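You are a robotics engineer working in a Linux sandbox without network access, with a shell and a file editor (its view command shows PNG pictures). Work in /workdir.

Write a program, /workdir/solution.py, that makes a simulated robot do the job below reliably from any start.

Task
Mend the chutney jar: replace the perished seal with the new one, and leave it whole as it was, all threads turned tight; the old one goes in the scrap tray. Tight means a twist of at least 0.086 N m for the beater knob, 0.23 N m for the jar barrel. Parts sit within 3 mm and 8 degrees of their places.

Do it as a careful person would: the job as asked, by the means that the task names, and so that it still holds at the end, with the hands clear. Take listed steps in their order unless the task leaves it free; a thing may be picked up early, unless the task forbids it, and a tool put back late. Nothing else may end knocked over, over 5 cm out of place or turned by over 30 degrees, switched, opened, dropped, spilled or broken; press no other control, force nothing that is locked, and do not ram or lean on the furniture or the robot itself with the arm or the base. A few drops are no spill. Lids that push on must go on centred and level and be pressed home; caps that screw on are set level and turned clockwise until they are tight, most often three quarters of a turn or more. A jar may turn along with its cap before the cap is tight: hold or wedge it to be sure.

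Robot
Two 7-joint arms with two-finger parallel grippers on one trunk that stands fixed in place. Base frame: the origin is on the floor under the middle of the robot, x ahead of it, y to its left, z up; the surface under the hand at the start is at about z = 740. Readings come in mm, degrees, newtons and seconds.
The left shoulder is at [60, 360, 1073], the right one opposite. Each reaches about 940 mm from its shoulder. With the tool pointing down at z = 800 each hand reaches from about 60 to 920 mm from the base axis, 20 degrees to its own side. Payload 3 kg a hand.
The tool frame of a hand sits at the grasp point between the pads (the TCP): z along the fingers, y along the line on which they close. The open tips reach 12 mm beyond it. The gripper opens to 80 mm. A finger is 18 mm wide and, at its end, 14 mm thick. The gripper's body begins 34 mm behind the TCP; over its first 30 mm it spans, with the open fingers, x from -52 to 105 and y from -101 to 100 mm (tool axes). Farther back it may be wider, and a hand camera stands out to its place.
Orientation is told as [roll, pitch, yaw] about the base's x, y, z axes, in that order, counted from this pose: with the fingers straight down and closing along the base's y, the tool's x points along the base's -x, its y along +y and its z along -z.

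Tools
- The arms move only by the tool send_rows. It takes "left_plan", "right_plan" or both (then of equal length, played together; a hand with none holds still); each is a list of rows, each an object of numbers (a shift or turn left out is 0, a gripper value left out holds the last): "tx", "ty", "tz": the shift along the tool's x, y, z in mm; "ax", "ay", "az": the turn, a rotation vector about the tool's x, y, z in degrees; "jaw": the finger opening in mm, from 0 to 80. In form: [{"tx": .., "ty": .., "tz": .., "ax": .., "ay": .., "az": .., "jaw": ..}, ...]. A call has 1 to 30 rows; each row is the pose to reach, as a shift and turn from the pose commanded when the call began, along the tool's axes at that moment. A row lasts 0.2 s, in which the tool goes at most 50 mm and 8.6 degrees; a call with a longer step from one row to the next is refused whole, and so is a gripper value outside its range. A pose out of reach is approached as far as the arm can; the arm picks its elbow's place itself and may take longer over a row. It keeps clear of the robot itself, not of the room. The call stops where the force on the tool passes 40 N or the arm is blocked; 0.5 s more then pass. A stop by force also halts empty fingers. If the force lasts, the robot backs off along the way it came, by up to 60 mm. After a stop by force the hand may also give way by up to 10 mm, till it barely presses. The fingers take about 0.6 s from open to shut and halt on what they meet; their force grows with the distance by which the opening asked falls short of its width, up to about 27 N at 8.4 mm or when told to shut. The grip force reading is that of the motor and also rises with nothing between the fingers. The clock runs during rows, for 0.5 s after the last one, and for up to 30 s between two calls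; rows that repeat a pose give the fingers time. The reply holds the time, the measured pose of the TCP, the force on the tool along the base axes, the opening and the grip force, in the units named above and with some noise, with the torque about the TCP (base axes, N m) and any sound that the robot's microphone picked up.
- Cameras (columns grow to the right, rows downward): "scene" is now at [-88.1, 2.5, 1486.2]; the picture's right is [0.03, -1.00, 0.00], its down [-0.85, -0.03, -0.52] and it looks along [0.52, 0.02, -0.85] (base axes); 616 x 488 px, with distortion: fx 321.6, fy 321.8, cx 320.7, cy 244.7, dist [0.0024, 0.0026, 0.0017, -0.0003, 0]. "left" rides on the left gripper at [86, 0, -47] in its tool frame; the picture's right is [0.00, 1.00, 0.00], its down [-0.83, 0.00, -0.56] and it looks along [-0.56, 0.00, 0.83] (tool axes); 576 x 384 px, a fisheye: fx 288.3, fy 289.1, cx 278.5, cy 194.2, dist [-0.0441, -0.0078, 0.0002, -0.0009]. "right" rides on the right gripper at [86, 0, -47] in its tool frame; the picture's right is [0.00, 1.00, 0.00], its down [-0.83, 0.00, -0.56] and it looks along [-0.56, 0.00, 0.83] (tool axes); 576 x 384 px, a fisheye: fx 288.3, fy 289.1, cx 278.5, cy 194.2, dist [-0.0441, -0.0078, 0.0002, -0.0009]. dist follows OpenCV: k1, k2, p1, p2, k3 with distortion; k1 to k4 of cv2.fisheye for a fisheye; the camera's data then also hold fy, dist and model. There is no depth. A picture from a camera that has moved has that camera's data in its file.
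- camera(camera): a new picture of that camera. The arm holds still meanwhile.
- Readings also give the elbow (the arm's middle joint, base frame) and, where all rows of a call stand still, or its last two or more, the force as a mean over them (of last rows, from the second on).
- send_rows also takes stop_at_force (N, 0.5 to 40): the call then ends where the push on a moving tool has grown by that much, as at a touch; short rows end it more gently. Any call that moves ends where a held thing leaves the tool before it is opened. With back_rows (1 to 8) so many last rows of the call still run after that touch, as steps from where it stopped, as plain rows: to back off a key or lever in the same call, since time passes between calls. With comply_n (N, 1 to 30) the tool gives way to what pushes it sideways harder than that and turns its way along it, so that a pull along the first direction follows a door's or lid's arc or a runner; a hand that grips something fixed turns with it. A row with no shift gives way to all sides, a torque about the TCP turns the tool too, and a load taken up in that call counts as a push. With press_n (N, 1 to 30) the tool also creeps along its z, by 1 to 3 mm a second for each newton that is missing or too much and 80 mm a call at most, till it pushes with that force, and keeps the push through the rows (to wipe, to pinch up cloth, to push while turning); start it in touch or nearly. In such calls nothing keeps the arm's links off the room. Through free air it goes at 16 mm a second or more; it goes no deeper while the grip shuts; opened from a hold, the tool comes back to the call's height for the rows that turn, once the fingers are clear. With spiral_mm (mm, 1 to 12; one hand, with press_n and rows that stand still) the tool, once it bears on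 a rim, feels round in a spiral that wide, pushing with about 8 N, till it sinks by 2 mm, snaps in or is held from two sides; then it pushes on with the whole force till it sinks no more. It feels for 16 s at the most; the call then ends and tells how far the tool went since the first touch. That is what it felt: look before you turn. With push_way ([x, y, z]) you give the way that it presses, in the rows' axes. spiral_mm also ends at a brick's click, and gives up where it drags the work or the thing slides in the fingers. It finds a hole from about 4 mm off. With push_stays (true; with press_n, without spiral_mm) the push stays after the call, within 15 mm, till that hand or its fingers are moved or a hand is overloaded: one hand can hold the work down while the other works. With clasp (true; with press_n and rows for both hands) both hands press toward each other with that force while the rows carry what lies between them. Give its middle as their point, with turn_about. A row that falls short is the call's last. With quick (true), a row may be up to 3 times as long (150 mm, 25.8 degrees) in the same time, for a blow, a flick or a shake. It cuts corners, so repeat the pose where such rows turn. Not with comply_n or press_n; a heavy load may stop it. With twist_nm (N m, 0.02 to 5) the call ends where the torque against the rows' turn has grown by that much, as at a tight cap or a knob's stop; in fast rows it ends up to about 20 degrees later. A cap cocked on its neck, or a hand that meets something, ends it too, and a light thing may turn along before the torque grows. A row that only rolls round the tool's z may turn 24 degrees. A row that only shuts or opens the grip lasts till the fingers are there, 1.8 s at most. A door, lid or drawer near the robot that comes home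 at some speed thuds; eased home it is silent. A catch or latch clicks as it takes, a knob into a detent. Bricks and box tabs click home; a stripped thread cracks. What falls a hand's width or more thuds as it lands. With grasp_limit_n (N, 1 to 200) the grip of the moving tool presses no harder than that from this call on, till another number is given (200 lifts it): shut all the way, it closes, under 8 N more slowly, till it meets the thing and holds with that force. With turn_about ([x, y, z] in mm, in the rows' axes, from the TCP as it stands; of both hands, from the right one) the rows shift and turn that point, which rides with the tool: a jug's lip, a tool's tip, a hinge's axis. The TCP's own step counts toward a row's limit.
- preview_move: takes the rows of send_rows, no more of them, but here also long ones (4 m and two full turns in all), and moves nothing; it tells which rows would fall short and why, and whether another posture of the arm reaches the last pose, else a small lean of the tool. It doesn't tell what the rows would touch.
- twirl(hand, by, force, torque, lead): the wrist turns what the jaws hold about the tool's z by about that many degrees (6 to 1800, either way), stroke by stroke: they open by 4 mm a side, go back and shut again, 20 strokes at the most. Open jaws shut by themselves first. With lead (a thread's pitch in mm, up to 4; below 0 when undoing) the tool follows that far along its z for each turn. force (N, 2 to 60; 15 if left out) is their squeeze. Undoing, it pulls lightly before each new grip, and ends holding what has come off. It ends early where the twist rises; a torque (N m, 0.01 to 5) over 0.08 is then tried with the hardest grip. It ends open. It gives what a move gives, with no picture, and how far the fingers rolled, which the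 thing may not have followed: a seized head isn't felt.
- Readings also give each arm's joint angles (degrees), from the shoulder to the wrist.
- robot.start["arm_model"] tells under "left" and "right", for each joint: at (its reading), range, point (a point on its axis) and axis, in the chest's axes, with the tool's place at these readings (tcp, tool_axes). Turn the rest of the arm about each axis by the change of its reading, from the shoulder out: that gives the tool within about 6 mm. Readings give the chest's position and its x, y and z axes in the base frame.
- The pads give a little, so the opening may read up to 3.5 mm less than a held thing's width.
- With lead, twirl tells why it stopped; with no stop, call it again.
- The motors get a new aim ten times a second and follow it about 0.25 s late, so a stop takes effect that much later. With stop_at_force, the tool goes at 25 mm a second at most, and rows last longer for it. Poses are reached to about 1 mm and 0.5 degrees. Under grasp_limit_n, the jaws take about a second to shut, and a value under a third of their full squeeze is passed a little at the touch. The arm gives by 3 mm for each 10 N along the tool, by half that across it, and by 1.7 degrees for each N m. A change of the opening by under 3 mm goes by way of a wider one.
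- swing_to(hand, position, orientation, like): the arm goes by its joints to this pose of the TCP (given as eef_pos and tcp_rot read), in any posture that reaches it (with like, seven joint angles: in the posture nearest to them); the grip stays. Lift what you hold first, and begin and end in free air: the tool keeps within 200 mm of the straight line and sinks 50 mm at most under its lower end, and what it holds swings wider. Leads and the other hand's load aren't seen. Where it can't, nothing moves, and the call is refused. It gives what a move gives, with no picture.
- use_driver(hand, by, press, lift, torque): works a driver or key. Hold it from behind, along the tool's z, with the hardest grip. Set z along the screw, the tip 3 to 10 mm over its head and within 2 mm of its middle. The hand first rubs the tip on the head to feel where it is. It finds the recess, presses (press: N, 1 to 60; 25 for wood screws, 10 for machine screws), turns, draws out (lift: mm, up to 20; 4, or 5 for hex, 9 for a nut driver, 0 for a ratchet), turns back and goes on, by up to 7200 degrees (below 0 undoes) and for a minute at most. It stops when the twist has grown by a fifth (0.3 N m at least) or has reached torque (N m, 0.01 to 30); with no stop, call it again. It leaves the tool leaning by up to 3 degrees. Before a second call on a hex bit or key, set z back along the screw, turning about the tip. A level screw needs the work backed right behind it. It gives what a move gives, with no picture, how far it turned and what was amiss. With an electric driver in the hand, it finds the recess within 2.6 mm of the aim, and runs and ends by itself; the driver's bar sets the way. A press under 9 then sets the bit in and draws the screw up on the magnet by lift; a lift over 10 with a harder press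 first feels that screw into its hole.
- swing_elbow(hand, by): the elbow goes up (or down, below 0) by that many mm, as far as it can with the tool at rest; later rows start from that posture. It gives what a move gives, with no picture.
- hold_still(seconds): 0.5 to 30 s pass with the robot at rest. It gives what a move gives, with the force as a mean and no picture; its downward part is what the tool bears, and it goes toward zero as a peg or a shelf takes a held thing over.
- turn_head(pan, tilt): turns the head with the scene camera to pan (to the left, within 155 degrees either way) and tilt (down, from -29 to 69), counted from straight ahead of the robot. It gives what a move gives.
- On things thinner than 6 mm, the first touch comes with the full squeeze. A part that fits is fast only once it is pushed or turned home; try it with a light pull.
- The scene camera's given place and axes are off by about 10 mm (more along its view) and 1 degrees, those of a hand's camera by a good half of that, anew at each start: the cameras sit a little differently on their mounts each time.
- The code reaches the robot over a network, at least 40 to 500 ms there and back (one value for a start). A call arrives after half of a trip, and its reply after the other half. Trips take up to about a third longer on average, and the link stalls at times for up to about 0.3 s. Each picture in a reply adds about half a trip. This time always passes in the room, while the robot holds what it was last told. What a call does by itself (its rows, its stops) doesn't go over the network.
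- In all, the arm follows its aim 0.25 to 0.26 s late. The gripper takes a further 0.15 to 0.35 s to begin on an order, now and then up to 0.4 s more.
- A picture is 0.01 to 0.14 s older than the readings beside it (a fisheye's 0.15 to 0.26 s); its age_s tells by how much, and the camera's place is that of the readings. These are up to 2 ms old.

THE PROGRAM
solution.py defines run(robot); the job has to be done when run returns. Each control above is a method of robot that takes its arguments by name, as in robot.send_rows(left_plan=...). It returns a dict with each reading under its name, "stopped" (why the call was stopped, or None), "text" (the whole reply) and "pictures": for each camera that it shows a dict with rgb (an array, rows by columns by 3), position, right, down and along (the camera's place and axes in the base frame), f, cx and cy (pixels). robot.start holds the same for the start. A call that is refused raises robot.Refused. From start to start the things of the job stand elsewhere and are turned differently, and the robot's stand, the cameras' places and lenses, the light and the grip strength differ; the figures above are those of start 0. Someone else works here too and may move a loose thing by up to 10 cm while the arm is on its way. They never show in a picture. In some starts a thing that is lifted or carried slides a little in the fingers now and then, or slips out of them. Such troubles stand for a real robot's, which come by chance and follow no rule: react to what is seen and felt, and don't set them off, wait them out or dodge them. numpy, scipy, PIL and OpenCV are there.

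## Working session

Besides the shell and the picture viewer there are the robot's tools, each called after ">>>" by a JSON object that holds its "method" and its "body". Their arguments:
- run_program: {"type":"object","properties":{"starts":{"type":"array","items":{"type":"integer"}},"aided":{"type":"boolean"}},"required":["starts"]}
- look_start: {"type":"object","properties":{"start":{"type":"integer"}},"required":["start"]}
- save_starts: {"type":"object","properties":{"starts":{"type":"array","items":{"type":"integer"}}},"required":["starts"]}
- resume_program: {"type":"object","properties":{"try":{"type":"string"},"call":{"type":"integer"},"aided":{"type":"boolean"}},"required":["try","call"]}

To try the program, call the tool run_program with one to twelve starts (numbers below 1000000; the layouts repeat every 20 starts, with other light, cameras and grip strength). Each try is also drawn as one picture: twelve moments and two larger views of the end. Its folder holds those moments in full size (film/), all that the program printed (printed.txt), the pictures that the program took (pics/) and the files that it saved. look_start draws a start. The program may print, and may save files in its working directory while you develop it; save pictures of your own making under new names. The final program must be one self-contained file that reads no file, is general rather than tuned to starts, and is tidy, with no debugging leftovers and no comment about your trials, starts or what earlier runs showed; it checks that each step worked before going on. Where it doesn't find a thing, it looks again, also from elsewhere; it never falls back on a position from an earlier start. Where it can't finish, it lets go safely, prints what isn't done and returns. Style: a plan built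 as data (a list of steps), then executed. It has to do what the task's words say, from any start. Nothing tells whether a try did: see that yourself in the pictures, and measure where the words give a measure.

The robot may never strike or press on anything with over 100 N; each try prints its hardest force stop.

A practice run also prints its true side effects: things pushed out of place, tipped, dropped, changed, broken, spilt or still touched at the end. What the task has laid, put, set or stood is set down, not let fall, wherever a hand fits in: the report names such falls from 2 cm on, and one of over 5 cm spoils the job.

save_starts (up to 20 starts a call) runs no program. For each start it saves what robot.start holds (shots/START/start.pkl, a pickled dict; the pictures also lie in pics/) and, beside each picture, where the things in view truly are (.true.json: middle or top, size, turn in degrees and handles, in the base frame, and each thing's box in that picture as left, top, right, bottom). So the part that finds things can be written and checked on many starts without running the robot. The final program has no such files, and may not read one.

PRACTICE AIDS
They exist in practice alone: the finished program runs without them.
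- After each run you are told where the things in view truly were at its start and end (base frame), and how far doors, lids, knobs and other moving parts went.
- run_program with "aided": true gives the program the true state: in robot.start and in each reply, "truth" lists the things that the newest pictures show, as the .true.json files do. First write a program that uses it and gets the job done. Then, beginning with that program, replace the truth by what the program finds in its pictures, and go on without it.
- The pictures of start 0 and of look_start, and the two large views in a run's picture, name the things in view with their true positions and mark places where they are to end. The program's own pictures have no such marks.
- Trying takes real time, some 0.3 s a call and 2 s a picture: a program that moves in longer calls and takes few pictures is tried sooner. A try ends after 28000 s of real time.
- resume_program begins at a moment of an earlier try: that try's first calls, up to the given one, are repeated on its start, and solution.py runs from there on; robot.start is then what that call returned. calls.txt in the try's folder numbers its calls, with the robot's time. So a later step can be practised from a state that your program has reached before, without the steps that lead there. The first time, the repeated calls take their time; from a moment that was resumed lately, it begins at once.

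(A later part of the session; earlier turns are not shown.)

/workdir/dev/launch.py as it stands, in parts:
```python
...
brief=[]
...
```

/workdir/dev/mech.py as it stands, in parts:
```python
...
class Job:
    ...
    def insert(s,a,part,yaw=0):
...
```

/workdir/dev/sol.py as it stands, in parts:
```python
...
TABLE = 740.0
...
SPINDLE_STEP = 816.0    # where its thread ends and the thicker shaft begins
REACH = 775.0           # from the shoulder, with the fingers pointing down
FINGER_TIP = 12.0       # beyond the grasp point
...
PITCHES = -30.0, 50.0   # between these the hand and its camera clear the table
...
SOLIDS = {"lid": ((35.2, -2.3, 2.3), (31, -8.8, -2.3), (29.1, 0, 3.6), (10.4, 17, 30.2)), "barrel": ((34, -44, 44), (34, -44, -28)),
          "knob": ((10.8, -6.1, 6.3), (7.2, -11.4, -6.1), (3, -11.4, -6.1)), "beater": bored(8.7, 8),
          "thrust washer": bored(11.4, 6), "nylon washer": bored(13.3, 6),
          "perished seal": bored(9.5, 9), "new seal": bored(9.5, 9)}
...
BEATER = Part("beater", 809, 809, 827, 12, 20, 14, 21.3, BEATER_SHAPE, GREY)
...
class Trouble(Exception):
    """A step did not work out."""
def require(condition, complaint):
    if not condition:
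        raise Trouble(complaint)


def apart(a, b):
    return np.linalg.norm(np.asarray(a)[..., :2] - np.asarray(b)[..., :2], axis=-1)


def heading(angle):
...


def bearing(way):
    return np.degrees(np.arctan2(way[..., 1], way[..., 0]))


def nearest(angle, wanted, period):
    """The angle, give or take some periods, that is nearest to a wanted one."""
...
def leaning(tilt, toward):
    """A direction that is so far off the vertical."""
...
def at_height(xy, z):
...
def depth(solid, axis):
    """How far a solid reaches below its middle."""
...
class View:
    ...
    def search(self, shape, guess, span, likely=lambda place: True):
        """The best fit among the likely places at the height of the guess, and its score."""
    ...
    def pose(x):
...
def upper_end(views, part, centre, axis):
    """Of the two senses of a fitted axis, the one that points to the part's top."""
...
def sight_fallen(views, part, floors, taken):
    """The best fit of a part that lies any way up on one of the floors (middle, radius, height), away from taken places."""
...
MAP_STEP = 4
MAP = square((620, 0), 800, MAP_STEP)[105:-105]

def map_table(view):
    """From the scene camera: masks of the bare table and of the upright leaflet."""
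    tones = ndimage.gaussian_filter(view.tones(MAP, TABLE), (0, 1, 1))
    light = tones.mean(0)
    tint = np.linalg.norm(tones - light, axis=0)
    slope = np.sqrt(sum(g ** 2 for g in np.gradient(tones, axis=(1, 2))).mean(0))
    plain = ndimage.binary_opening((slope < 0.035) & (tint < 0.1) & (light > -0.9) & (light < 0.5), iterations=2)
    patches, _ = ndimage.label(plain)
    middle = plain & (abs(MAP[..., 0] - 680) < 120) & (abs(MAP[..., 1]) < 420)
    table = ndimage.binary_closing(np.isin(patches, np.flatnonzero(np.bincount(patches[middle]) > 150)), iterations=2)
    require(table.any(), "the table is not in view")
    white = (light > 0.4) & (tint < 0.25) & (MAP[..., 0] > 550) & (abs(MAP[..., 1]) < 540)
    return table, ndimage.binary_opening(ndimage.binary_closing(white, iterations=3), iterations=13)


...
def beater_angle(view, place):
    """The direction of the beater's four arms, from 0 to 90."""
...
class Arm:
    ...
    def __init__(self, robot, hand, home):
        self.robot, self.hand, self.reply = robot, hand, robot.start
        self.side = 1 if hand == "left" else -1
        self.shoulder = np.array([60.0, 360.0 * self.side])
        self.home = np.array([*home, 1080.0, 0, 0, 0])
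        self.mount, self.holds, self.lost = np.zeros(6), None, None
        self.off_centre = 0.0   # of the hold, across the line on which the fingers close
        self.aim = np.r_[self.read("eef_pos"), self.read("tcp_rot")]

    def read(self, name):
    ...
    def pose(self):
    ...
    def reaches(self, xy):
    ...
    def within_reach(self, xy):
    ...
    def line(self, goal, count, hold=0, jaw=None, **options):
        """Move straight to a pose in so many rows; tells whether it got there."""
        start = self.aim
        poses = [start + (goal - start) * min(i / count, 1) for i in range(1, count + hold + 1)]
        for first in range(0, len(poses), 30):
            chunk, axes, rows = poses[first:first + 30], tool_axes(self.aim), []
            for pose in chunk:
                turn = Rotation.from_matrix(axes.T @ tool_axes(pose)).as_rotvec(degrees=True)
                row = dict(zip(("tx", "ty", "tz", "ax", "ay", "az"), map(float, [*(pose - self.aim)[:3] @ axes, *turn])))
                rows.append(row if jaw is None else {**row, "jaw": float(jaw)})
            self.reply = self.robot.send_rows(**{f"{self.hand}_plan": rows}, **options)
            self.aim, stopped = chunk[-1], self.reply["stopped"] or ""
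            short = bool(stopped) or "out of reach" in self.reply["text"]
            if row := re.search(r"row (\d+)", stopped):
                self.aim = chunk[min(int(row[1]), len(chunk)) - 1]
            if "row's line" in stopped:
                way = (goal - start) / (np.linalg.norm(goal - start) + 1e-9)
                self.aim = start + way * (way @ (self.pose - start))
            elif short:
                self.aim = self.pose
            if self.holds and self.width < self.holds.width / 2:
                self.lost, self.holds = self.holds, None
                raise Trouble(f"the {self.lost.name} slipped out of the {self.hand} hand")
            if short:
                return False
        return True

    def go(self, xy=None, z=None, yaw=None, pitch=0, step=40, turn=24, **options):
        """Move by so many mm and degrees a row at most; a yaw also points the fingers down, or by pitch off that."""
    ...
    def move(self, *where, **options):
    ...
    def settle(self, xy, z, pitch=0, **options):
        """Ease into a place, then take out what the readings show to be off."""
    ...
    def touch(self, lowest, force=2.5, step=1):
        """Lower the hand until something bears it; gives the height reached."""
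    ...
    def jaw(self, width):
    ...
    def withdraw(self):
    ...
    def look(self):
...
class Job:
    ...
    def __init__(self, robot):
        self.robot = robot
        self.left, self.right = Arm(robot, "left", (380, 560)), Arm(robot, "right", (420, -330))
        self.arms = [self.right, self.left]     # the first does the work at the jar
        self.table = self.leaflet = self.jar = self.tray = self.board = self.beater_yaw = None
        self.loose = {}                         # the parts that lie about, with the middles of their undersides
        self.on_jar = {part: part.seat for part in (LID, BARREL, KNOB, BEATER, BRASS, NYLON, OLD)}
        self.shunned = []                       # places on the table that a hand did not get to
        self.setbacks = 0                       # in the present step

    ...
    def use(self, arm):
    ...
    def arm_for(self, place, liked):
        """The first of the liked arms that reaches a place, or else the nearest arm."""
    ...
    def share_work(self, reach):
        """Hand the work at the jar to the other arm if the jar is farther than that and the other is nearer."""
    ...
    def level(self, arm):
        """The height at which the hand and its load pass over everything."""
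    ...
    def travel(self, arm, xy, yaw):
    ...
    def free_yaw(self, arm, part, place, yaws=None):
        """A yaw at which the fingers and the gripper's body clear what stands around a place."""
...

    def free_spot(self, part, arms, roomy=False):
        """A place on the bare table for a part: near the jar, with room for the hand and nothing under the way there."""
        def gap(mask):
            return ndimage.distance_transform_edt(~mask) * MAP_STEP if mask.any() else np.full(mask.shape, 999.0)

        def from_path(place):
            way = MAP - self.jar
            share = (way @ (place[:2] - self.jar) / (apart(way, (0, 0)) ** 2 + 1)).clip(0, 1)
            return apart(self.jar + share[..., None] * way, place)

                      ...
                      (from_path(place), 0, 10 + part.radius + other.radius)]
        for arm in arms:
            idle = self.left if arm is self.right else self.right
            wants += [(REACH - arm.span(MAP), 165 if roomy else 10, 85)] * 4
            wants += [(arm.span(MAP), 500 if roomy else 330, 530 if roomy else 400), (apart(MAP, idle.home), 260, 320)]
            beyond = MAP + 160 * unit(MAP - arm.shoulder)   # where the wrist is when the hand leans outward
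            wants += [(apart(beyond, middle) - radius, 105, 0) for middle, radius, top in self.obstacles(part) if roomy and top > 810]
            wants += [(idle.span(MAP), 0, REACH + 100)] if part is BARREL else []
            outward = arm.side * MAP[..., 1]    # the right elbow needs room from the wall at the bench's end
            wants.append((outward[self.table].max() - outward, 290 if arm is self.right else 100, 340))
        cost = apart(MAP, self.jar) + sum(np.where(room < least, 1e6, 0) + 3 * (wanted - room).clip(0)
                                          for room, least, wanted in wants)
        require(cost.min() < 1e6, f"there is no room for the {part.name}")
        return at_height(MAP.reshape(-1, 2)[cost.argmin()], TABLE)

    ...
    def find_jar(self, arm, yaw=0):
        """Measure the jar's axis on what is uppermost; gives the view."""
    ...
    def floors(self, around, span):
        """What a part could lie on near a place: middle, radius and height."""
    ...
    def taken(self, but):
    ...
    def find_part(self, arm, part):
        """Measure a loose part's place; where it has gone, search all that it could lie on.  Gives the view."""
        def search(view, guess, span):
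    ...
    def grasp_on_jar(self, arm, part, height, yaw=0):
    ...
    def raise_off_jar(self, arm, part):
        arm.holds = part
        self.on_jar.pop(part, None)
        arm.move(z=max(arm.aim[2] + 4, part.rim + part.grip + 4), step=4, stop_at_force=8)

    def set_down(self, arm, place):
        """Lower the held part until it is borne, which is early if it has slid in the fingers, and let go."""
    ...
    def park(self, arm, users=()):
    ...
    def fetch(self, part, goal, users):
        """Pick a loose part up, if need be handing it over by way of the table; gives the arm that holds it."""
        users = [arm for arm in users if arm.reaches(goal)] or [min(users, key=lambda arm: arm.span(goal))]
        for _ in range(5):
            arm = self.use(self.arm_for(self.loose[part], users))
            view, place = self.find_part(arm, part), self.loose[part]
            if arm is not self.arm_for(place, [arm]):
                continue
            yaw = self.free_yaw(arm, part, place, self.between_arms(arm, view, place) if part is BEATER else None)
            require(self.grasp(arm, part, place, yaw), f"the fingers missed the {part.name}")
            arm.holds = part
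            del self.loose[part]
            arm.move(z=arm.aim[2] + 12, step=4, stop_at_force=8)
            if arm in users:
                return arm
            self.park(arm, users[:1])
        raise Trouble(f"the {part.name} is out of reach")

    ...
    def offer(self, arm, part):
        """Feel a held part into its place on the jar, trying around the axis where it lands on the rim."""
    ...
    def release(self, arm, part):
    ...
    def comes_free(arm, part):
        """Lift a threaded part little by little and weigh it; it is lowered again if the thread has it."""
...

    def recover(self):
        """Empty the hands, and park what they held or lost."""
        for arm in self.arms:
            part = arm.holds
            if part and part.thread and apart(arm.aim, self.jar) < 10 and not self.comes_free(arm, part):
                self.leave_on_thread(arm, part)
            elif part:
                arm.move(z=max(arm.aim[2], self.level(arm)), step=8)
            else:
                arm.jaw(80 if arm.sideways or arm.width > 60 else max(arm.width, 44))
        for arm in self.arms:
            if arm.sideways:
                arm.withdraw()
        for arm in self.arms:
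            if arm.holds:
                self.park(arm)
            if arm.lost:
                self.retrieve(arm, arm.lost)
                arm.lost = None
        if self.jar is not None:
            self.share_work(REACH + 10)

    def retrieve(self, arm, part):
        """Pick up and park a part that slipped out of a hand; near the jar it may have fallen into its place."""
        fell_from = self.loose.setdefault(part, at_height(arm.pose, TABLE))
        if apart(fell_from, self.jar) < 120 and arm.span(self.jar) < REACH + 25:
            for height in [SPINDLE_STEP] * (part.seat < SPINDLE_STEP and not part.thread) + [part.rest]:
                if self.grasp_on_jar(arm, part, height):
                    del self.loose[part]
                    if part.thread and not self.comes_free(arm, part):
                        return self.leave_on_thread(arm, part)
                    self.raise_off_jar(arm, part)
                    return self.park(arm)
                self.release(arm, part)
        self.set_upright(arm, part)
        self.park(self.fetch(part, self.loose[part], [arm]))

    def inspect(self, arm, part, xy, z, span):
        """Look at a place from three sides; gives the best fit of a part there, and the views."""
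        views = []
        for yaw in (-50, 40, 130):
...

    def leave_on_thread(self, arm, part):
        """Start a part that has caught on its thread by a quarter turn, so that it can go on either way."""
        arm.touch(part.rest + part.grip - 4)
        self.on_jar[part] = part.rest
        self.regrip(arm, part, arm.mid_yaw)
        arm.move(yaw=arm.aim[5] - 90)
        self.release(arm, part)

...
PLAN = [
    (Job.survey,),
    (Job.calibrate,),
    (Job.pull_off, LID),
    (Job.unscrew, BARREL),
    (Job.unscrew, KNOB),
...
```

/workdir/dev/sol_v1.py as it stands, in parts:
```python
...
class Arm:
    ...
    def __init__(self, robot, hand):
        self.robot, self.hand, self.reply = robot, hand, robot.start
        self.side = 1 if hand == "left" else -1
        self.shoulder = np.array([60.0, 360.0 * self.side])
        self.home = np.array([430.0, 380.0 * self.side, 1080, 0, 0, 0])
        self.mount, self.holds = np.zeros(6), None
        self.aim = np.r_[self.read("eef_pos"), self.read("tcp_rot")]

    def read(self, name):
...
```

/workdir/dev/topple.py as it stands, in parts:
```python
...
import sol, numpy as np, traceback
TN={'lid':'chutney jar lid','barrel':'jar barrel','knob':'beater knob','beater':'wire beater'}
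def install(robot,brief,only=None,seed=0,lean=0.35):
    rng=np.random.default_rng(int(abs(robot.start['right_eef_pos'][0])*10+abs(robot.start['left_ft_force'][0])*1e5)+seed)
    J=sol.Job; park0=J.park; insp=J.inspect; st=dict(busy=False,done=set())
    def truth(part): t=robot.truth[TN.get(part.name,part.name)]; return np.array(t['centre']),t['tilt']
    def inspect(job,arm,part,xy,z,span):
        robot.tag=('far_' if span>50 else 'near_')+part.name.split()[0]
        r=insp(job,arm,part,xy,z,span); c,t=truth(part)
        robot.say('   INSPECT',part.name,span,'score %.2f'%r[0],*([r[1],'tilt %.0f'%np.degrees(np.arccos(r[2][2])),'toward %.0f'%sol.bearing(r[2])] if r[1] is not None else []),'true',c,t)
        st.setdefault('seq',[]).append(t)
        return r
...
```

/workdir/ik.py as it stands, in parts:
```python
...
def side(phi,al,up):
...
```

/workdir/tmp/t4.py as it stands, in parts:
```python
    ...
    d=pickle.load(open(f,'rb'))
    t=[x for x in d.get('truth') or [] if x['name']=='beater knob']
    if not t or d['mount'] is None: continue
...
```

View /workdir/tmp/park.png

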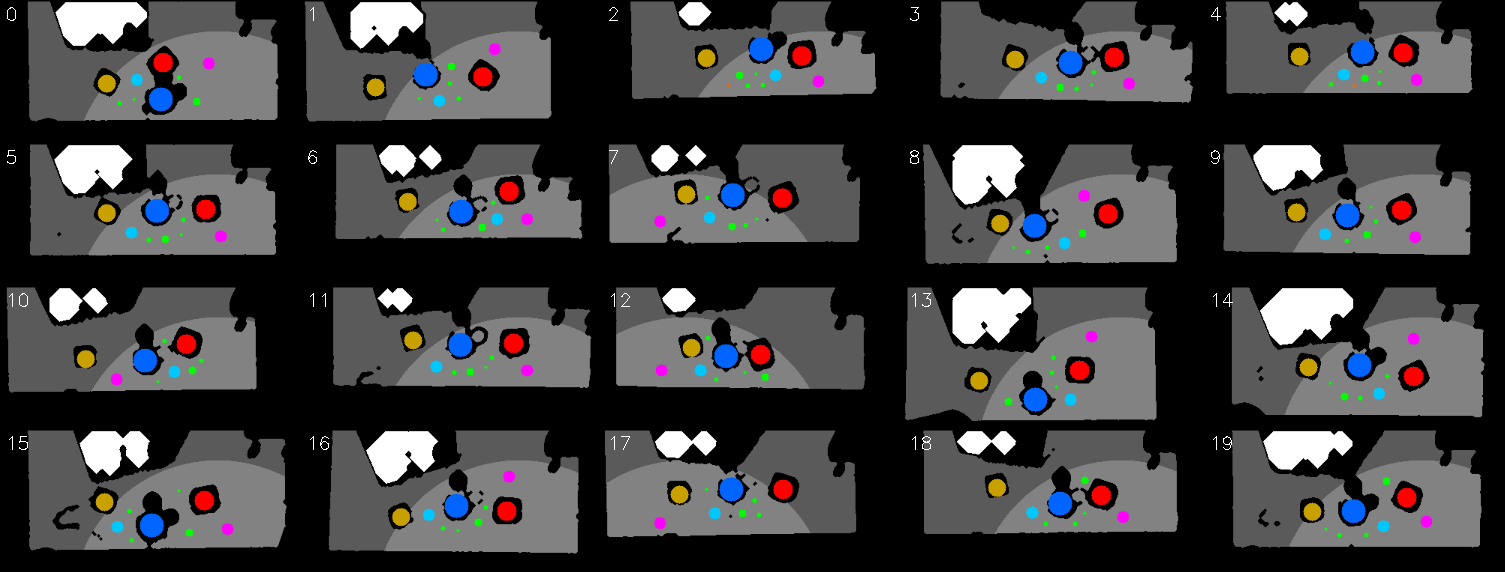

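```bash
cd /workdir && python3 - <<'E'
s=open('dev/sol.py').read()
def sub(a,b):
    global s
    assert s.count(a)==1,(s.count(a),a)
    s=s.replace(a,b)
def between(a,b,new):
    global s
    i=s.index(a); k=s.index(b,i); s=s[:i]+new+s[k:]

sub('''def map_table(view):''','''def gap(mask):
    """A map of the distances to a mask."""
    return ndimage.distance_transform_edt(~mask) * MAP_STEP if mask.any() else np.full(mask.shape, 999.0)


def map_table(view):''')
between('''        def gap(mask):
            return ndimage''','        def from_path(place):','')
sub('''        self.shunned = [] ''','''        self.astray = None                      # a loose part that may not lie as it should
        self.shunned = [] ''')
sub('''            view, place = self.find_part(arm, part), self.loose[part]
''','''            self.astray = part
            view, place = self.find_part(arm, part), self.loose[part]
''')
sub('''            arm.holds = part
            del self.loose[part]
''','''            arm.holds, self.astray = part, None
            del self.loose[part]
''')
between('    def recover(self):','    def leave_on_thread(','''    def recover(self):
        """Empty the hands, and park what they held, lost or could not pick up."""
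        urgent = self.setbacks > 1
        for arm in self.arms:
            part = arm.holds
            if arm.lost:
                self.loose[arm.lost] = at_height(arm.pose, TABLE)
                self.astray, arm.lost, urgent = arm.lost, None, True
            if part and part.thread and apart(arm.aim, self.jar) < 10 and not self.comes_free(arm, part):
                self.leave_on_thread(arm, part)
            elif part:
                arm.move(z=max(arm.aim[2], self.level(arm)), step=8)
            else:
                arm.jaw(80 if arm.sideways or arm.width > 60 else max(arm.width, 44))
        for arm in self.arms:
            if arm.sideways:
                arm.withdraw()
        for arm in self.arms:
            if arm.holds:
                self.park(arm)
        if self.astray and urgent:
            self.retrieve(self.astray)
        if self.jar is not None:
            self.share_work(REACH + 10)

    def retrieve(self, part):
        """Pick up and park a part that has gone astray; near the jar it may have fallen into its place."""
        if apart(self.loose[part], self.jar) < 120:
            arm = self.use(self.arms[0])
            self.find_jar(arm)
            for height in [SPINDLE_STEP] * (part.seat < SPINDLE_STEP and not part.thread) + [part.rest]:
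                if self.grasp_on_jar(arm, part, height):
                    self.astray = None
                    del self.loose[part]
                    if part.thread and not self.comes_free(arm, part):
                        return self.leave_on_thread(arm, part)
                    self.raise_off_jar(arm, part)
                    return self.park(arm)
                self.release(arm, part)
        self.set_upright(part)
        self.park(self.fetch(part, self.jar, self.arms[:1]))

    def stations(self, first):
        """Places over which a hand sees all of the table that is in reach, the nearest to a given one first."""
        places = MAP[(gap(self.table) < 60) & (gap(self.leaflet) > 110) & (self.left.reaches(MAP) | self.right.reaches(MAP))
                     & (self.from_end(self.right) > 220) & (self.from_end(self.left) > 60)]
        while len(places):
            station = places[apart(places, first).argmin()]
            yield station
            places = places[apart(places, station) > 140]

    def inspect(self, arm, part, xy, z, span):
        """Look at a place from three sides; gives the best fit of a part there, and the views."""
        stand, views = next(self.stations(xy)), []
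        for yaw in (-50, 40, 130):
            arm.move(z=max(arm.aim[2], self.level(arm)), jaw=80)
            if arm.go(arm.within_reach(stand), max(z, self.level(arm)), -arm.side * yaw, hold=3):
                views.append(arm.look())
        return *(sight_fallen(views, part, self.floors(xy, span), self.taken(part)) if views else (0, None, None)), views

    def find_fallen(self, part, arm):
        """Search the table ever farther from where a part was; gives an arm that reaches it, its middle, its axis and a view."""
        for centre in self.stations(self.loose[part]):
            for z, span in ((890, 130), (0, 16)):
                arm = self.use(self.arm_for(centre, [arm]))
                score, centre, axis, views = self.inspect(arm, part, centre, z, span)
                if score < (0.2 if z else 0.28):
                    break
            else:
                return arm, centre, upper_end(views, part, centre, axis), views[-1]
        raise Trouble(f"the {part.name} is nowhere to be seen")

    def turning_place(self, part):
        """An arm, rather the idle one, and a spot with room for it to lean the hand."""
        try:
            return self.arms[1], self.free_spot(part, self.arms[1:], roomy=True)
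        except Trouble:
            return self.arms[0], self.free_spot(part, self.arms[:1], roomy=True)

    def set_upright(self, part):
        """Find a part that has gone astray.  If it leans or has fallen over, take it where there is room and turn it."""
        arm = self.arms[0]
        for count in range(8):
            arm, centre, axis, view = self.find_fallen(part, arm)
            tilt, underside = np.degrees(np.arccos(axis[2])), centre[2] - depth(SOLIDS[part.name], axis)
            floor = min((z for *_, z in self.floors(centre, 0)), key=lambda z: abs(z - underside))
            self.loose[part] = at_height(centre, floor)
            if tilt < 15 and underside < floor + 2.5 and (count or self.setbacks < 3):
                return
            require(arm.span(centre) < REACH + 25, f"the {part.name} is out of reach")
            turner, room = self.turning_place(part)
            outward = bearing(room[:2] - turner.shoulder)
            if part is BEATER and abs(axis[2]) > 0.7:
                across, period = beater_angle(view, centre - (0, 0, 4)) + 45, 90
            elif abs(axis[2]) > 0.95:
                across, period = outward, 45
            else:
                across, period = bearing(axis), 90 if abs(axis[2]) < 0.3 and part.radius < 20 else 180
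            yaw = nearest(across, outward, period if tilt > 150 else 180)
            if arm is turner and apart(centre, room) < 30 and abs(yaw - outward) < 25:
                pitches = np.array(PITCHES[::-1 if axis[:2] @ heading(yaw) > 0 else 1]) * min(tilt / np.ptp(PITCHES), 1)
                self.shift(arm, part, centre, axis, room, (yaw, yaw), pitches)
            else:
                yaws = dict.fromkeys(nearest(across, -arm.side * yaw, period) for yaw in (30, 75, -15, 120, -45))
                yaw = self.free_yaw(arm, part, centre - (0, 0, part.grip - 5), list(yaws))
                spot = room if arm is turner or arm.reaches(room) else self.free_spot(part, self.arms)
                self.shift(arm, part, centre, axis, spot, (yaw, nearest(yaw + outward - across, -30 * arm.side, 180)), (0, 0))
                arm = turner
        raise Trouble(f"the {part.name} cannot be set upright")

    def shift(self, arm, part, centre, axis, spot, yaws, pitches):
        """Take a fallen part by its widest piece and lay it down at a spot, turned about the fingers' line of closing."""
        turn, solid, back = pitches[1] - pitches[0], SOLIDS[part.name], leaning(pitches[0], yaws[0])
        near_end = axis * np.sign(axis @ back) * (abs(axis @ back) > 0.3)
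        hold = centre + near_end * max(solid[0][2] - 10, 0) + back * (9 if turn else 5.5)
        lowest = TABLE + (15.7 if turn else 13.5)
        hold[2] = max(hold[2], lowest)
        self.travel(arm, hold, yaws[0])
        arm.move(hold, yaw=yaws[0], pitch=pitches[0], turn=8, jaw=min(80, 2 * part.radius + 14))
        if arm.go(z=hold[2] + 9, step=5, stop_at_force=5):
            arm.settle(hold, hold[2] + 9, pitches[0], stop_at_force=5)
        if not arm.go(z=hold[2], step=1.5, stop_at_force=3):
            arm.move(z=arm.aim[2] + 1.5)
        require(arm.pose[2] < hold[2] + 9 and 3 < arm.jaw(0) < 2 * part.radius + 6, f"the fingers missed the {part.name}")

        sweep = np.linalg.norm(hold - centre) + np.hypot(part.radius, part.height / 2)
        if arm.go(z=(TABLE + 15 if turn else self.level(arm) - FINGER_TIP - 8) + sweep, step=5, stop_at_force=8):
            arm.go(spot, yaw=yaws[1], pitch=pitches[1], step=20, turn=8)
        tipped = Rotation.from_rotvec(np.r_[turn * heading(yaws[0] + 90), 0], degrees=True)
        rest = max(TABLE + depth(solid, tipped.apply(axis)) + tipped.apply(hold - centre)[2], lowest)
        if arm.width > 2 and arm.go(z=rest + 8, step=5, stop_at_force=5):
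            arm.touch(max(rest - 4, lowest))
        self.loose[part] = at_height(arm.pose, TABLE)
        arm.jaw(min(80, 2 * part.radius + 20))
        arm.move(z=self.level(arm) + 10, step=15)
        arm.move(yaw=arm.aim[5], turn=8)

''')
sub('''            outward = arm.side * MAP[..., 1]    # the right elbow needs room from the wall at the bench's end
            wants.append((outward[self.table].max() - outward, 290 if arm is self.right else 100, 340))
''','''            wants.append((self.from_end(arm), 290 if arm is self.right else 100, 340))     # the wall is on the right
''')
sub('''    def free_spot(self, part''','''    def from_end(self, arm):
        """A map of the distances to the end of the bench on an arm's side."""
        outward = arm.side * MAP[..., 1]
        return outward[self.table].max() - outward

    def free_spot(self, part''')
open('dev/sol.py','w').write(s)
E
cat > dev/drop.py <<'E'
# harness only: lets a carried part fall from a leaning hand, somewhere near its way
import sol, numpy as np
TN={'lid':'chutney jar lid','barrel':'jar barrel','knob':'beater knob','beater':'wire beater'}
def watch(robot,brief):
    J=sol.Job; insp=J.inspect; su=J.set_upright; st=dict(seq=[])
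    def truth(part):
        t=robot.truth[TN.get(part.name,part.name)]; return np.array(t['centre']),t['tilt']
    def inspect(job,arm,part,xy,z,span):
        robot.tag=('far_' if span>50 else 'near_')+part.name.split()[0]
        r=insp(job,arm,part,xy,z,span)
        try: c,t=truth(part)
        except KeyError: c,t=None,'?'
        robot.say('   INSPECT',part.name,span,'score %.2f'%r[0],*([r[1].round(),'tilt %.0f'%np.degrees(np.arccos(r[2][2])),'to %.0f'%sol.bearing(r[2])] if r[1] is not None else []),'true',c,t)
        st['seq'].append('.' if span>50 else str(t))
        return r
    def set_upright(job,part):
        st['seq']=[]
        try: return su(job,part)
        finally: brief.append(' ['+''.join(st['seq'])[-24:]+']')
    J.inspect=inspect; J.set_upright=set_upright
def install(robot,brief,only=None,seed=0,P=0.3,most=3,short=False,pitch=(35,75)):
    rng=np.random.default_rng(int(abs(robot.start['right_eef_pos'][0])*10+abs(robot.start['left_ft_force'][0])*1e5)+seed)
    J=sol.Job; st=dict(done=[]); watch(robot,brief); set_down=J.set_down; offer=J.offer
    def maybe(job,arm,a,b):
        part=arm.holds
        if job.setbacks or part in st['done'] or len(st['done'])>=most or only and part.name not in only or rng.random()>P: return
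        st['done'].append(part)
        for _ in range(50):
            xy=a[:2]+(b[:2]-a[:2])*rng.uniform(0.3,1)+rng.uniform(-45,45,2)
            if arm.span(xy)<680 and sol.apart(sol.MAP[~sol.ndimage.binary_fill_holes(sol.gap(job.table)<40)],xy).min()>110: break
        else: return
        yaw=sol.bearing(xy-arm.shoulder)+rng.uniform(-15,15)
        job.travel(arm,xy,yaw); z=arm.aim[2]
        arm.go(z=z+40); arm.go(yaw=yaw,pitch=rng.uniform(*pitch),turn=8)
        arm.holds=None; arm.jaw(min(80,arm.width+12)); arm.go(yaw=yaw,turn=8); arm.go(z=z,jaw=0)
        robot.tag='slip'; arm.look(); t=robot.truth.get(TN.get(part.name,part.name))
        robot.say('   TOPPLED',part.name,'from',xy.round(),'jar',job.jar.round(),'->',t['centre'],t['tilt'])
        arm.lost=part; raise sol.Trouble('DROP '+part.name[:3])
    def sd(job,arm,place): maybe(job,arm,arm.aim,place); return set_down(job,arm,place)
    def of(job,arm,part): maybe(job,arm,job.jar+(arm.shoulder-job.jar)*0.25,job.jar); return offer(job,arm,part)
    J.set_down=sd; J.offer=of
    if short: sol.PLAN[short:]=[]
E
cat > dev/opts.py <<'E'
import drop
drop.watch(robot,brief)
E
python3 -c "import sys; sys.path.insert(0,'dev'); import sol, drop"; cat solution.py; grep -n "" runs/031_start108/calls.txt | sed -n '224,229p' | cut -c1-150; sed -n '/^225 /,/^228 /p' runs/031_start108/log.txt | cut -c1-170
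```

```text
import sys
sys.path.insert(0,'/workdir/dev')
from launch import run
224:224 373.6 s send_rows
225:225 374.6 s send_rows
226:226 377.6 s send_rows
227:227 379.1 s send_rows
228:228 379.9 s send_rows
229:229 381.8 s send_rows
225  r  t 374.6 p [549.7,75.7,850.0] r [-0.1,-0.4,0.2] F [-0.4,0.4,-0.4] Tz -0.01 w 26.6 42.2 e [284,-239,1279] j [22,37,22,102,-20,44,54]
226  r  t 377.6 p [534.2,-206.5,850.2] r [0.0,-0.4,0.3] F [0.0,-0.6,-0.5] Tz 0.04 w 0.0 30.2 e [220,-344,1359] heard=thud j [-4,15,20,138,-12,28,26]
>>>   the nylon washer slipped out of the right hand
      TRUTH jar holder[550,73,754]y-109t0 jar foot[545,76,790]y-109t0 new seal[570,257,760]y-104t0 jar barrel[729,-192,784]y62t0 tney jar lid[490,-120,759]y133t0  jar lea
227  r  t 379.1 p [534.3,-206.5,850.2] r [-0.1,-0.4,0.3] F [-0.4,0.3,0.2] Tz 0.0 w 44.3 0.0 e [221,-343,1357] j [-4,15,20,138,-12,28,26]
228  l  t 379.9 p [380.0,560.1,1080.4] r [0.1,-0.1,0.1] F [-1.0,-0.1,0.0] Tz -0.03 w 79.9 0.0 e [-22,320,1387] j [-29,-31,-3,148,-2,63,-30]
```

```bash
cd /workdir && python3 - <<'E'
s=open('dev/sol.py').read()
def sub(a,b):
    global s
    assert s.count(a)==1,(s.count(a),a)
    s=s.replace(a,b)
i=s.index('    def retrieve(self, part):'); k=s.index('    def stations(')
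s=s[:i]+'''    def retrieve(self, part):
        """Pick up and park a part that has gone astray; it may have fallen into its place on the jar."""
        arm = self.use(self.arms[0])
        for height in [SPINDLE_STEP] * (part.seat < SPINDLE_STEP and not part.thread) + [part.rest]:
            if self.grasp_on_jar(arm, part, height):
                self.astray = None
                del self.loose[part]
                if part.thread and not self.comes_free(arm, part):
                    return self.leave_on_thread(arm, part)
                self.raise_off_jar(arm, part)
                return self.park(arm)
            self.release(arm, part)
        self.set_upright(part)
        self.park(self.fetch(part, self.jar, self.arms[:1]))

'''+s[k:]
sub('''                self.lost, self.holds = self.holds, None
                raise Trouble(f"the {self.lost.name} slipped out of the {self.hand} hand")''','''                self.lost, self.holds = (self.holds, (start + self.aim) / 2), None
                raise Trouble(f"the {self.lost[0].name} slipped out of the {self.hand} hand")''')
sub('''                self.loose[arm.lost] = at_height(arm.pose, TABLE)
                self.astray, arm.lost, urgent = arm.lost, None, True
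''','''                (self.astray, place), arm.lost, urgent = arm.lost, None, True
                self.loose[self.astray] = at_height(place, TABLE)
''')
sub('''        self.mount, self.holds, self.lost = np.zeros(6), None, None
''','''        self.mount, self.holds = np.zeros(6), None
        self.lost = None        # a part that has slipped out, and about where
''')
open('dev/sol.py','w').write(s)
E
sed -i 's/arm.lost=part; raise/arm.lost=(part,arm.aim.copy()); raise/' dev/drop.py
```

```text
(no output)
```

>>> {"method": "run_program", "body": {"starts": [108,102,120], "aided": true}}

```text
start 108: the program ran to its end; ended at 878 s after 552 calls; force stops 0; side effects: none; picture: runs/036_start108/film.png
truly, at the start (base frame, mm): jar holder middle [550.0, 73.0, 754.0], turned -109.0 degrees; jar foot middle [545.0, 74.0, 790.0], turned -109.0 degrees; new seal middle [570.0, 257.0, 760.0], turned -104.0 degrees; jar barrel middle [550.0, 73.0, 822.0], turned -109.0 degrees; chutney jar lid middle [550.0, 73.0, 879.0], turned -109.0 degrees; scrap top [608.0, -317.0, 744.0], turned -72.0 degrees; chutney jar leaflet middle [779.0, 261.0, 873.0], turned -81.0 degrees; spares board middle [570.0, 257.0, 751.0], turned -104.0 degrees; scrap tray middle [608.0, -317.0, 751.0], turned -72.0 degrees
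truly, at the end (base frame, mm): jar holder middle [550.0, 73.0, 754.0], turned -109.0 degrees; jar foot middle [546.0, 75.0, 790.0], turned -110.0 degrees; new seal middle [550.0, 73.0, 792.0], turned -102.0 degrees; nylon washer middle [550.0, 73.0, 800.0], turned -111.0 degrees; thrust washer middle [551.0, 73.0, 806.0], turned -111.0 degrees; wire beater middle [551.0, 73.0, 815.0], turned -111.0 degrees; beater knob middle [551.0, 73.0, 826.0], turned -33.0 degrees; jar barrel middle [551.0, 73.0, 822.0], turned -117.0 degrees; chutney jar lid middle [551.0, 73.0, 879.0], turned 133.0 degrees; perished seal middle [605.0, -318.0, 748.0], turned -110.0 degrees; scrap top [608.0, -317.0, 744.0], turned -72.0 degrees; scrap tray middle [608.0, -317.0, 751.0], turned -72.0 degrees
tw0.24|tw0.41|The jar is mended. ; real min 13

start 102: the program ran to its end; ended at 1182 s after 710 calls; force stops 0; side effects: none; picture: runs/036_start102/film.png
truly, at the start (base frame, mm): jar holder middle [762.0, -70.0, 754.0], turned -35.0 degrees; jar foot middle [759.0, -74.0, 790.0], turned -35.0 degrees; new seal middle [726.0, 235.0, 760.0], turned -87.0 degrees; jar barrel middle [762.0, -70.0, 822.0], turned -35.0 degrees; chutney jar lid middle [762.0, -70.0, 879.0], turned -35.0 degrees; scrap top [719.0, -287.0, 744.0], turned -85.0 degrees; spares board middle [726.0, 235.0, 751.0], turned -87.0 degrees; scrap tray middle [719.0, -287.0, 751.0], turned -85.0 degrees
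truly, at the end (base frame, mm): jar holder middle [762.0, -70.0, 754.0], turned -35.0 degrees; jar foot middle [760.0, -75.0, 790.0], turned -35.0 degrees; new seal middle [763.0, -71.0, 792.0], turned -90.0 degrees; nylon washer middle [763.0, -71.0, 800.0], turned -36.0 degrees; thrust washer middle [763.0, -71.0, 806.0], turned -35.0 degrees; wire beater middle [763.0, -71.0, 815.0], turned 145.0 degrees; beater knob middle [763.0, -71.0, 826.0], turned 77.0 degrees; jar barrel middle [763.0, -71.0, 822.0], turned -19.0 degrees; chutney jar lid middle [763.0, -71.0, 879.0], turned -153.0 degrees; perished seal middle [717.0, -288.0, 748.0], turned -5.0 degrees; scrap top [719.0, -287.0, 744.0], turned -85.0 degrees
the beater slipped out of the right hand|[.180.180.0]|tw0.16|tw0.41|the lid does not go into its place|The jar is mended. ; real min 18

start 120: the program ran to its end; ended at 961 s after 557 calls; force stops 0; side effects: none; picture: runs/036_start120/film.png
truly, at the start (base frame, mm): jar holder middle [465.0, -62.0, 754.0], turned -64.0 degrees; jar foot middle [460.0, -64.0, 790.0], turned -64.0 degrees; new seal middle [555.0, 230.0, 760.0], turned -116.0 degrees; jar barrel middle [465.0, -62.0, 822.0], turned -64.0 degrees; chutney jar lid middle [465.0, -62.0, 879.0], turned -64.0 degrees; scrap top [646.0, -68.0, 744.0], turned -49.0 degrees; chutney jar leaflet middle [834.0, 222.0, 873.0], turned -91.0 degrees; spares board middle [555.0, 230.0, 751.0], turned -116.0 degrees; scrap tray middle [646.0, -68.0, 751.0], turned -49.0 degrees
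truly, at the end (base frame, mm): jar holder middle [464.0, -62.0, 754.0], turned -62.0 degrees; jar foot middle [460.0, -64.0, 790.0], turned -64.0 degrees; jar barrel middle [464.0, -62.0, 822.0], turned -63.0 degrees; chutney jar lid middle [464.0, -62.0, 879.0], turned -174.0 degrees; perished seal middle [645.0, -69.0, 748.0], turned -62.0 degrees; scrap top [646.0, -68.0, 744.0], turned -49.0 degrees
the beater slipped out of the right hand|[..0.0]|tw0.15|tw0.40|The jar is mended. ; real min 15
```

```bash
cd /workdir; grep -n ">>>" runs/036_start102/log.txt | tail -8; ./lt 036 102 140 | grep -E "score|slipped"; n=$(grep -n ">>> press on" runs/036_start102/log.txt | cut -d: -f1); ./lg 036 102 $n,$((n+48)) 135
```

```text
405:>>> slide on the beater
419:>>>   the beater slipped out of the right hand
578:>>> screw on the knob
672:>>> screw on the barrel
724:>>> press on the lid
794:>>>   the lid does not go into its place
834:>>> clear off
838:>>> The jar is mended.
>>> the beater slipped out of the right hand
  beater 130 score 0.53 [ 598. -143. 747.] tilt 8 to -34 true [ 598. -143. 745.] 180
  beater 16 score 0.60 [ 598. -143. 747.] tilt 178 to 13 true [ 598. -143. 745.] 180
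  beater 130 score 0.56 [575. 175. 748.] tilt 172 to -100 true [575. 175. 745.] 180
  beater 16 score 0.51 [575. 175. 748.] tilt 177 to -143 true [575. 175. 745.] 180
  beater 130 score 0.54 [593. 169. 745.] tilt 10 to 85 true [593. 170. 746.] 0
  beater 16 score 0.57 [594. 169. 744.] tilt 4 to 81 true [593. 170. 746.] 0
>>> press on the lid
613  r  [748.6,-100.7,899.9] r [-0.1,0.0,-0.5] F [0.0,-0.3,-0.3] w 0.0 21.0
614  r  [633.0,16.1,899.6] r [-0.1,-0.1,0.1] F [0.6,-1.1,0.0] w 0.0 21.3
615  r  [633.7,14.9,835.2] r [0.0,0.0,0.1] F [1.1,-0.4,0.5] w 0.0 20.8
616 camera right lid
   search 8 [632.67  16.03 740.  ] 0.79
   FOUND lid [632.67  16.03 740.  ]
617  r  [633.7,14.9,835.3] r [0.0,0.0,0.1] F [-0.7,1.1,0.3] w 43.3 0.0
618  r {stop_: 5} [632.7,16.3,777.1] r [0.0,0.1,0.1] F [-0.2,-0.2,0.7] w 43.3 0.1
619  r {stop_: 5} [631.4,15.3,773.6] r [0.0,0.0,0.1] F [0.2,-0.4,0.6] w 43.3 0.0
620  r  [632.6,15.4,773.0] r [0.0,0.1,0.1] F [0.1,-0.4,0.1] w 43.3 0.1
621  r  [632.8,16.5,773.1] r [0.0,0.0,0.1] F [-0.4,0.1,0.3] w 43.3 0.0
622  r  [632.8,16.5,773.1] r [0.0,0.0,0.1] F [0.0,-0.5,0.6] w 43.3 0.0
623  r  [632.8,16.5,773.2] r [0.0,0.0,0.1] F [-0.5,0.0,0.5] w 20.7 27.2
624  r {stop_: 8} [632.5,16.4,784.8] r [0.0,0.1,0.1] F [0.4,-0.2,-0.9] w 20.7 26.8
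625  r  [633.5,15.4,913.4] r [0.0,0.1,0.1] F [0.8,1.0,-0.5] w 20.8 26.9
626  r  [763.1,-71.7,911.6] r [0.1,0.1,0.1] F [0.0,0.2,-0.1] w 20.8 26.7
627  r  [763.0,-72.0,922.7] r [0.0,0.0,0.1] F [-0.1,-0.6,0.6] w 20.8 27.1
628 camera right jar_held
   search 8 [761.65 -70.48 778.  ] 0.63
   FOUND jar [761.65 -70.48 778.  ]
629  r {stop_: 4} [762.2,-71.1,910.6] r [0.0,0.0,0.1] F [-0.2,-0.2,0.0] w 20.8 26.6
630  r {stop_: 3} [762.5,-70.7,901.7] r [0.0,0.1,0.1] F [0.5,0.4,-0.6] w 20.8 26.6
631  r  [761.7,-70.7,901.3] r [0.0,0.1,0.1] F [0.1,-0.1,-1.3] w 20.8 27.0
632  r {stop_: 2.5} [762.0,-70.4,897.3] r [0.0,0.0,0.1] F [0.5,-0.4,-0.1] w 20.8 27.1 STOP row 9 
633  r  [761.7,-70.2,901.6] r [0.0,0.0,0.1] F [-0.3,0.1,0.0] w 20.8 27.2
634  r {stop_: 3} [762.7,-70.2,900.6] r [0.0,0.1,0.1] F [0.0,-1.1,0.3] w 20.8 26.6
635  r {stop_: 2.5} [762.8,-70.4,897.2] r [0.0,0.0,0.1] F [-0.9,-0.4,1.1] w 20.8 26.4 STOP row 9 
636  r  [762.9,-70.3,901.2] r [0.0,0.0,0.1] F [0.6,0.2,-0.3] w 20.8 27.8
637  r {stop_: 3} [761.1,-70.1,901.4] r [0.0,0.0,0.1] F [1.0,-1.1,-0.3] w 20.8 26.7
638  r {stop_: 2.5} [761.8,-70.7,897.1] r [0.0,0.0,0.1] F [-0.3,-0.2,2.2] w 20.8 27.0 STOP row 10 
639  r  [761.0,-70.5,901.6] r [0.0,0.0,0.1] F [0.6,0.3,-1.4] w 20.8 27.1
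640  r {stop_: 3} [761.9,-69.7,901.2] r [0.0,0.0,0.1] F [0.2,0.0,0.3] w 20.8 26.8
641  r {stop_: 2.5} [761.8,-69.0,897.2] r [0.0,0.0,0.1] F [0.0,-0.4,0.7] w 20.8 27.4 STOP row 8 
642  r  [761.8,-69.4,900.6] r [0.0,0.0,0.1] F [0.5,0.0,0.1] w 20.8 26.8
643  r {stop_: 3} [761.1,-71.2,902.1] r [0.0,0.0,0.1] F [-0.1,0.9,-0.7] w 20.8 26.7
644  r {stop_: 2.5} [761.3,-71.1,897.3] r [0.0,0.0,0.1] F [0.3,0.0,0.1] w 20.8 27.0 STOP row 9 
645  r  [762.1,-70.9,901.4] r [0.0,0.0,0.1] F [0.2,-0.2,-0.4] w 20.8 27.0
646  r {stop_: 3} [761.1,-69.3,901.5] r [0.0,0.0,0.1] F [-0.1,1.0,-0.3] w 20.8 27.2
647  r {stop_: 2.5} [761.9,-69.0,897.3] r [0.0,0.0,0.1] F [-1.2,-0.6,1.2] w 20.8 26.8 STOP row 10 
648  r  [761.5,-69.2,901.9] r [0.0,0.0,0.1] F [0.2,-0.1,-0.8] w 20.8 27.1
649  r {stop_: 3} [761.7,-71.1,901.9] r [0.1,0.0,0.1] F [-0.6,1.8,-0.1] w 20.8 26.9
650  r  [762.5,-71.1,901.3] r [0.0,0.1,0.1] F [0.0,1.0,-0.1] w 20.8 27.0
651  r {stop_: 2.5} [762.8,-71.0,897.4] r [0.0,0.0,0.1] F [0.7,-1.0,1.0] w 20.8 27.6 STOP row 10 
652  r  [762.8,-71.1,901.9] r [0.0,0.0,0.1] F [0.0,0.5,-1.3] w 20.8 27.3
653  r {stop_: 3} [763.8,-69.8,901.3] r [0.0,0.1,0.1] F [-1.2,-0.8,0.1] w 20.8 27.2
654  r  [763.6,-69.2,901.8] r [-0.1,-0.2,-0.2] F [-0.5,-0.5,0.3] w 20.8 26.6
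655  r {stop_: 2.5} [763.4,-69.3,897.2] r [-0.1,-0.2,-0.3] F [0.7,-0.2,1.2] w 20.8 27.0 STOP row 9 
```

```bash
cd /workdir && n=$(grep -n ">>> press on" runs/036_start102/log.txt | cut -d: -f1); ./lg 036 102 $((n+49)),$((n+112)) 120 | grep -E "STOP|>>>|search|OFFER|w 20.7 27"; python3 - <<'E'
import glob,re
for d in sorted(glob.glob('/workdir/runs/0[23]*_start*/log.txt')):
    L=open(d).read()
    i=L.rfind('>>> press on the lid')
    if i<0: continue
    out=[]
    for l in L[i:].split('\n'):
        m=re.search(r'\{stop_: (2.5|6|18)\} t [\d.]+ p \[[^,]*,[^,]*,([\d.]+)\]',l)
        if m: out.append(m[2][1:]+('*' if 'STOP' in l else ''))
    print(d[14:-8].replace('_start','/'),' '.join(out[:7]),end=' | ')
E
```

```text
659  r {stop_: 2.5} [760.3,-71.5,897.3] r [0.0,-0.2,-0.3] F [1.2,0.0,1.1] w 20.8 26.5 STOP row 10 
664  r {stop_: 2.5} [762.1,-68.5,897.2] r [0.3,-0.2,0.2] F [-0.1,-0.9,0.5] w 20.8 27.1 STOP row 10 
668  r {stop_: 2.5} [761.7,-71.8,897.2] r [-0.1,-0.1,-0.3] F [0.3,-1.4,1.4] w 20.8 26.8 STOP row 10 
671  r {stop_: 2.5} [760.3,-69.4,897.3] r [-0.1,-0.2,-0.3] F [1.2,1.0,1.3] w 20.8 26.8 STOP row 9 
675  r {stop_: 2.5} [763.2,-71.5,897.2] r [-0.1,-0.1,0.2] F [-1.2,0.6,0.2] w 20.8 26.4 STOP row 9 
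>>>   the lid does not go into its place
681  r {stop_: 2.5} [631.9,15.4,776.8] r [0.0,0.3,0.2] F [0.3,-1.0,0.3] w 20.8 26.6 STOP row 10 
682  r {stop_: 2.5} [632.0,15.5,776.8] r [0.0,0.3,0.2] F [-0.5,-0.3,0.2] w 20.8 26.6 STOP row 3 
   search 8 [631.85  15.24 740.  ] 0.78
   search 8 [762.7  -71.44 778.  ] 0.72
   OFFERED lid [0.55 0.  ]
703  r {stop_: 2.5} [763.2,-70.8,892.8] r [0.1,0.0,0.1] F [1.2,-0.7,0.9] w 20.5 27.3 STOP row 6 
>>> clear off
024/21 93.6* 93.5* 92.2 | 024/24 94.9 93.8* 92.4 | 024/32 94.1 94.1* 92.7 | 024/33 94.4 93.2* 92.1* | 024/42 95.0 94.4* 92.8 | 024/47 95.0 94.1* 92.5* | 024/50 94.5 92.9* 91.4 | 024/57 98.8* 94.0 93.7* 92.3 | 025/10 94.8 94.2* 92.9* | 026/12 01.4* 01.3* 01.2* 01.3* 01.2* 01.3* 01.0* | 026/14 98.6* 95.4 93.1* 91.6* | 026/16 99.1* 98.8* 94.6 93.8* 92.3 | 026/17 94.3 93.9* 92.4 | 026/19  | 026/2 01.2* 01.5* 01.2* 01.1* 01.0* 01.0* 00.9* | 026/4 96.2 95.3* 95.2* 94.1* | 026/5 94.5 93.5* 92.0 | 029/0 94.7 93.4* 92.2* | 029/1 95.5 93.1* 91.7 | 029/10 94.7 93.2* 91.8 | 029/11 99.2* 94.1* 94.0* 92.6* | 029/12 94.5 93.3* 91.8* | 029/13 99.6* 99.4* 99.5* 99.6* 99.2* 99.7* 99.6* | 029/14 99.0* 99.0* 95.2 93.6* 92.4* | 029/2 93.4* 93.4* 92.2 | 029/3 94.5 94.5* 92.7* | 029/6 99.0* 94.7 93.6* 92.1 | 029/7 94.5 93.7* 92.4 | 029/9 95.8 93.1* 91.8* | 030/15 94.7 92.8* 91.6* | 030/16 94.7 93.7* 92.4* | 030/17 94.6 93.3* 92.0 | 030/19 98.8* 98.9* 98.8* 94.8 93.5* 92.1* | 030/5 95.0 93.9* 92.3* | 030/8 94.4 93.6* 92.2* | 031/107 95.2 93.6* 92.1 | 031/110 99.5* 99.4* 94.8 93.8* 92.5 | 031/117 98.8* 98.9* 99.2* 95.4 93.8* 92.2 | 031/120 95.4 93.8* 92.8* | 031/121 99.6* 99.3* 95.0 93.9* 92.7 | 031/124 93.8 93.7* 92.4 | 031/133 94.4 93.5* 92.2* | 031/135 98.7* 94.9 93.3* 92.1* | 036/102 97.3* 97.2* 97.1* 97.2* 97.3* 97.3* 97.4* | 036/108 99.1* 94.4 93.4*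 92.3* | 036/120 95.1 93.4* 92.3* | 
```

```bash
cd /workdir && cat > dev/opts.py <<'E'
import drop
drop.install(robot,brief,only=('knob','beater','thrust washer','nylon washer','perished seal','new seal'),P=0.7,most=4,short=10)
E
```

```text
(no output)
```

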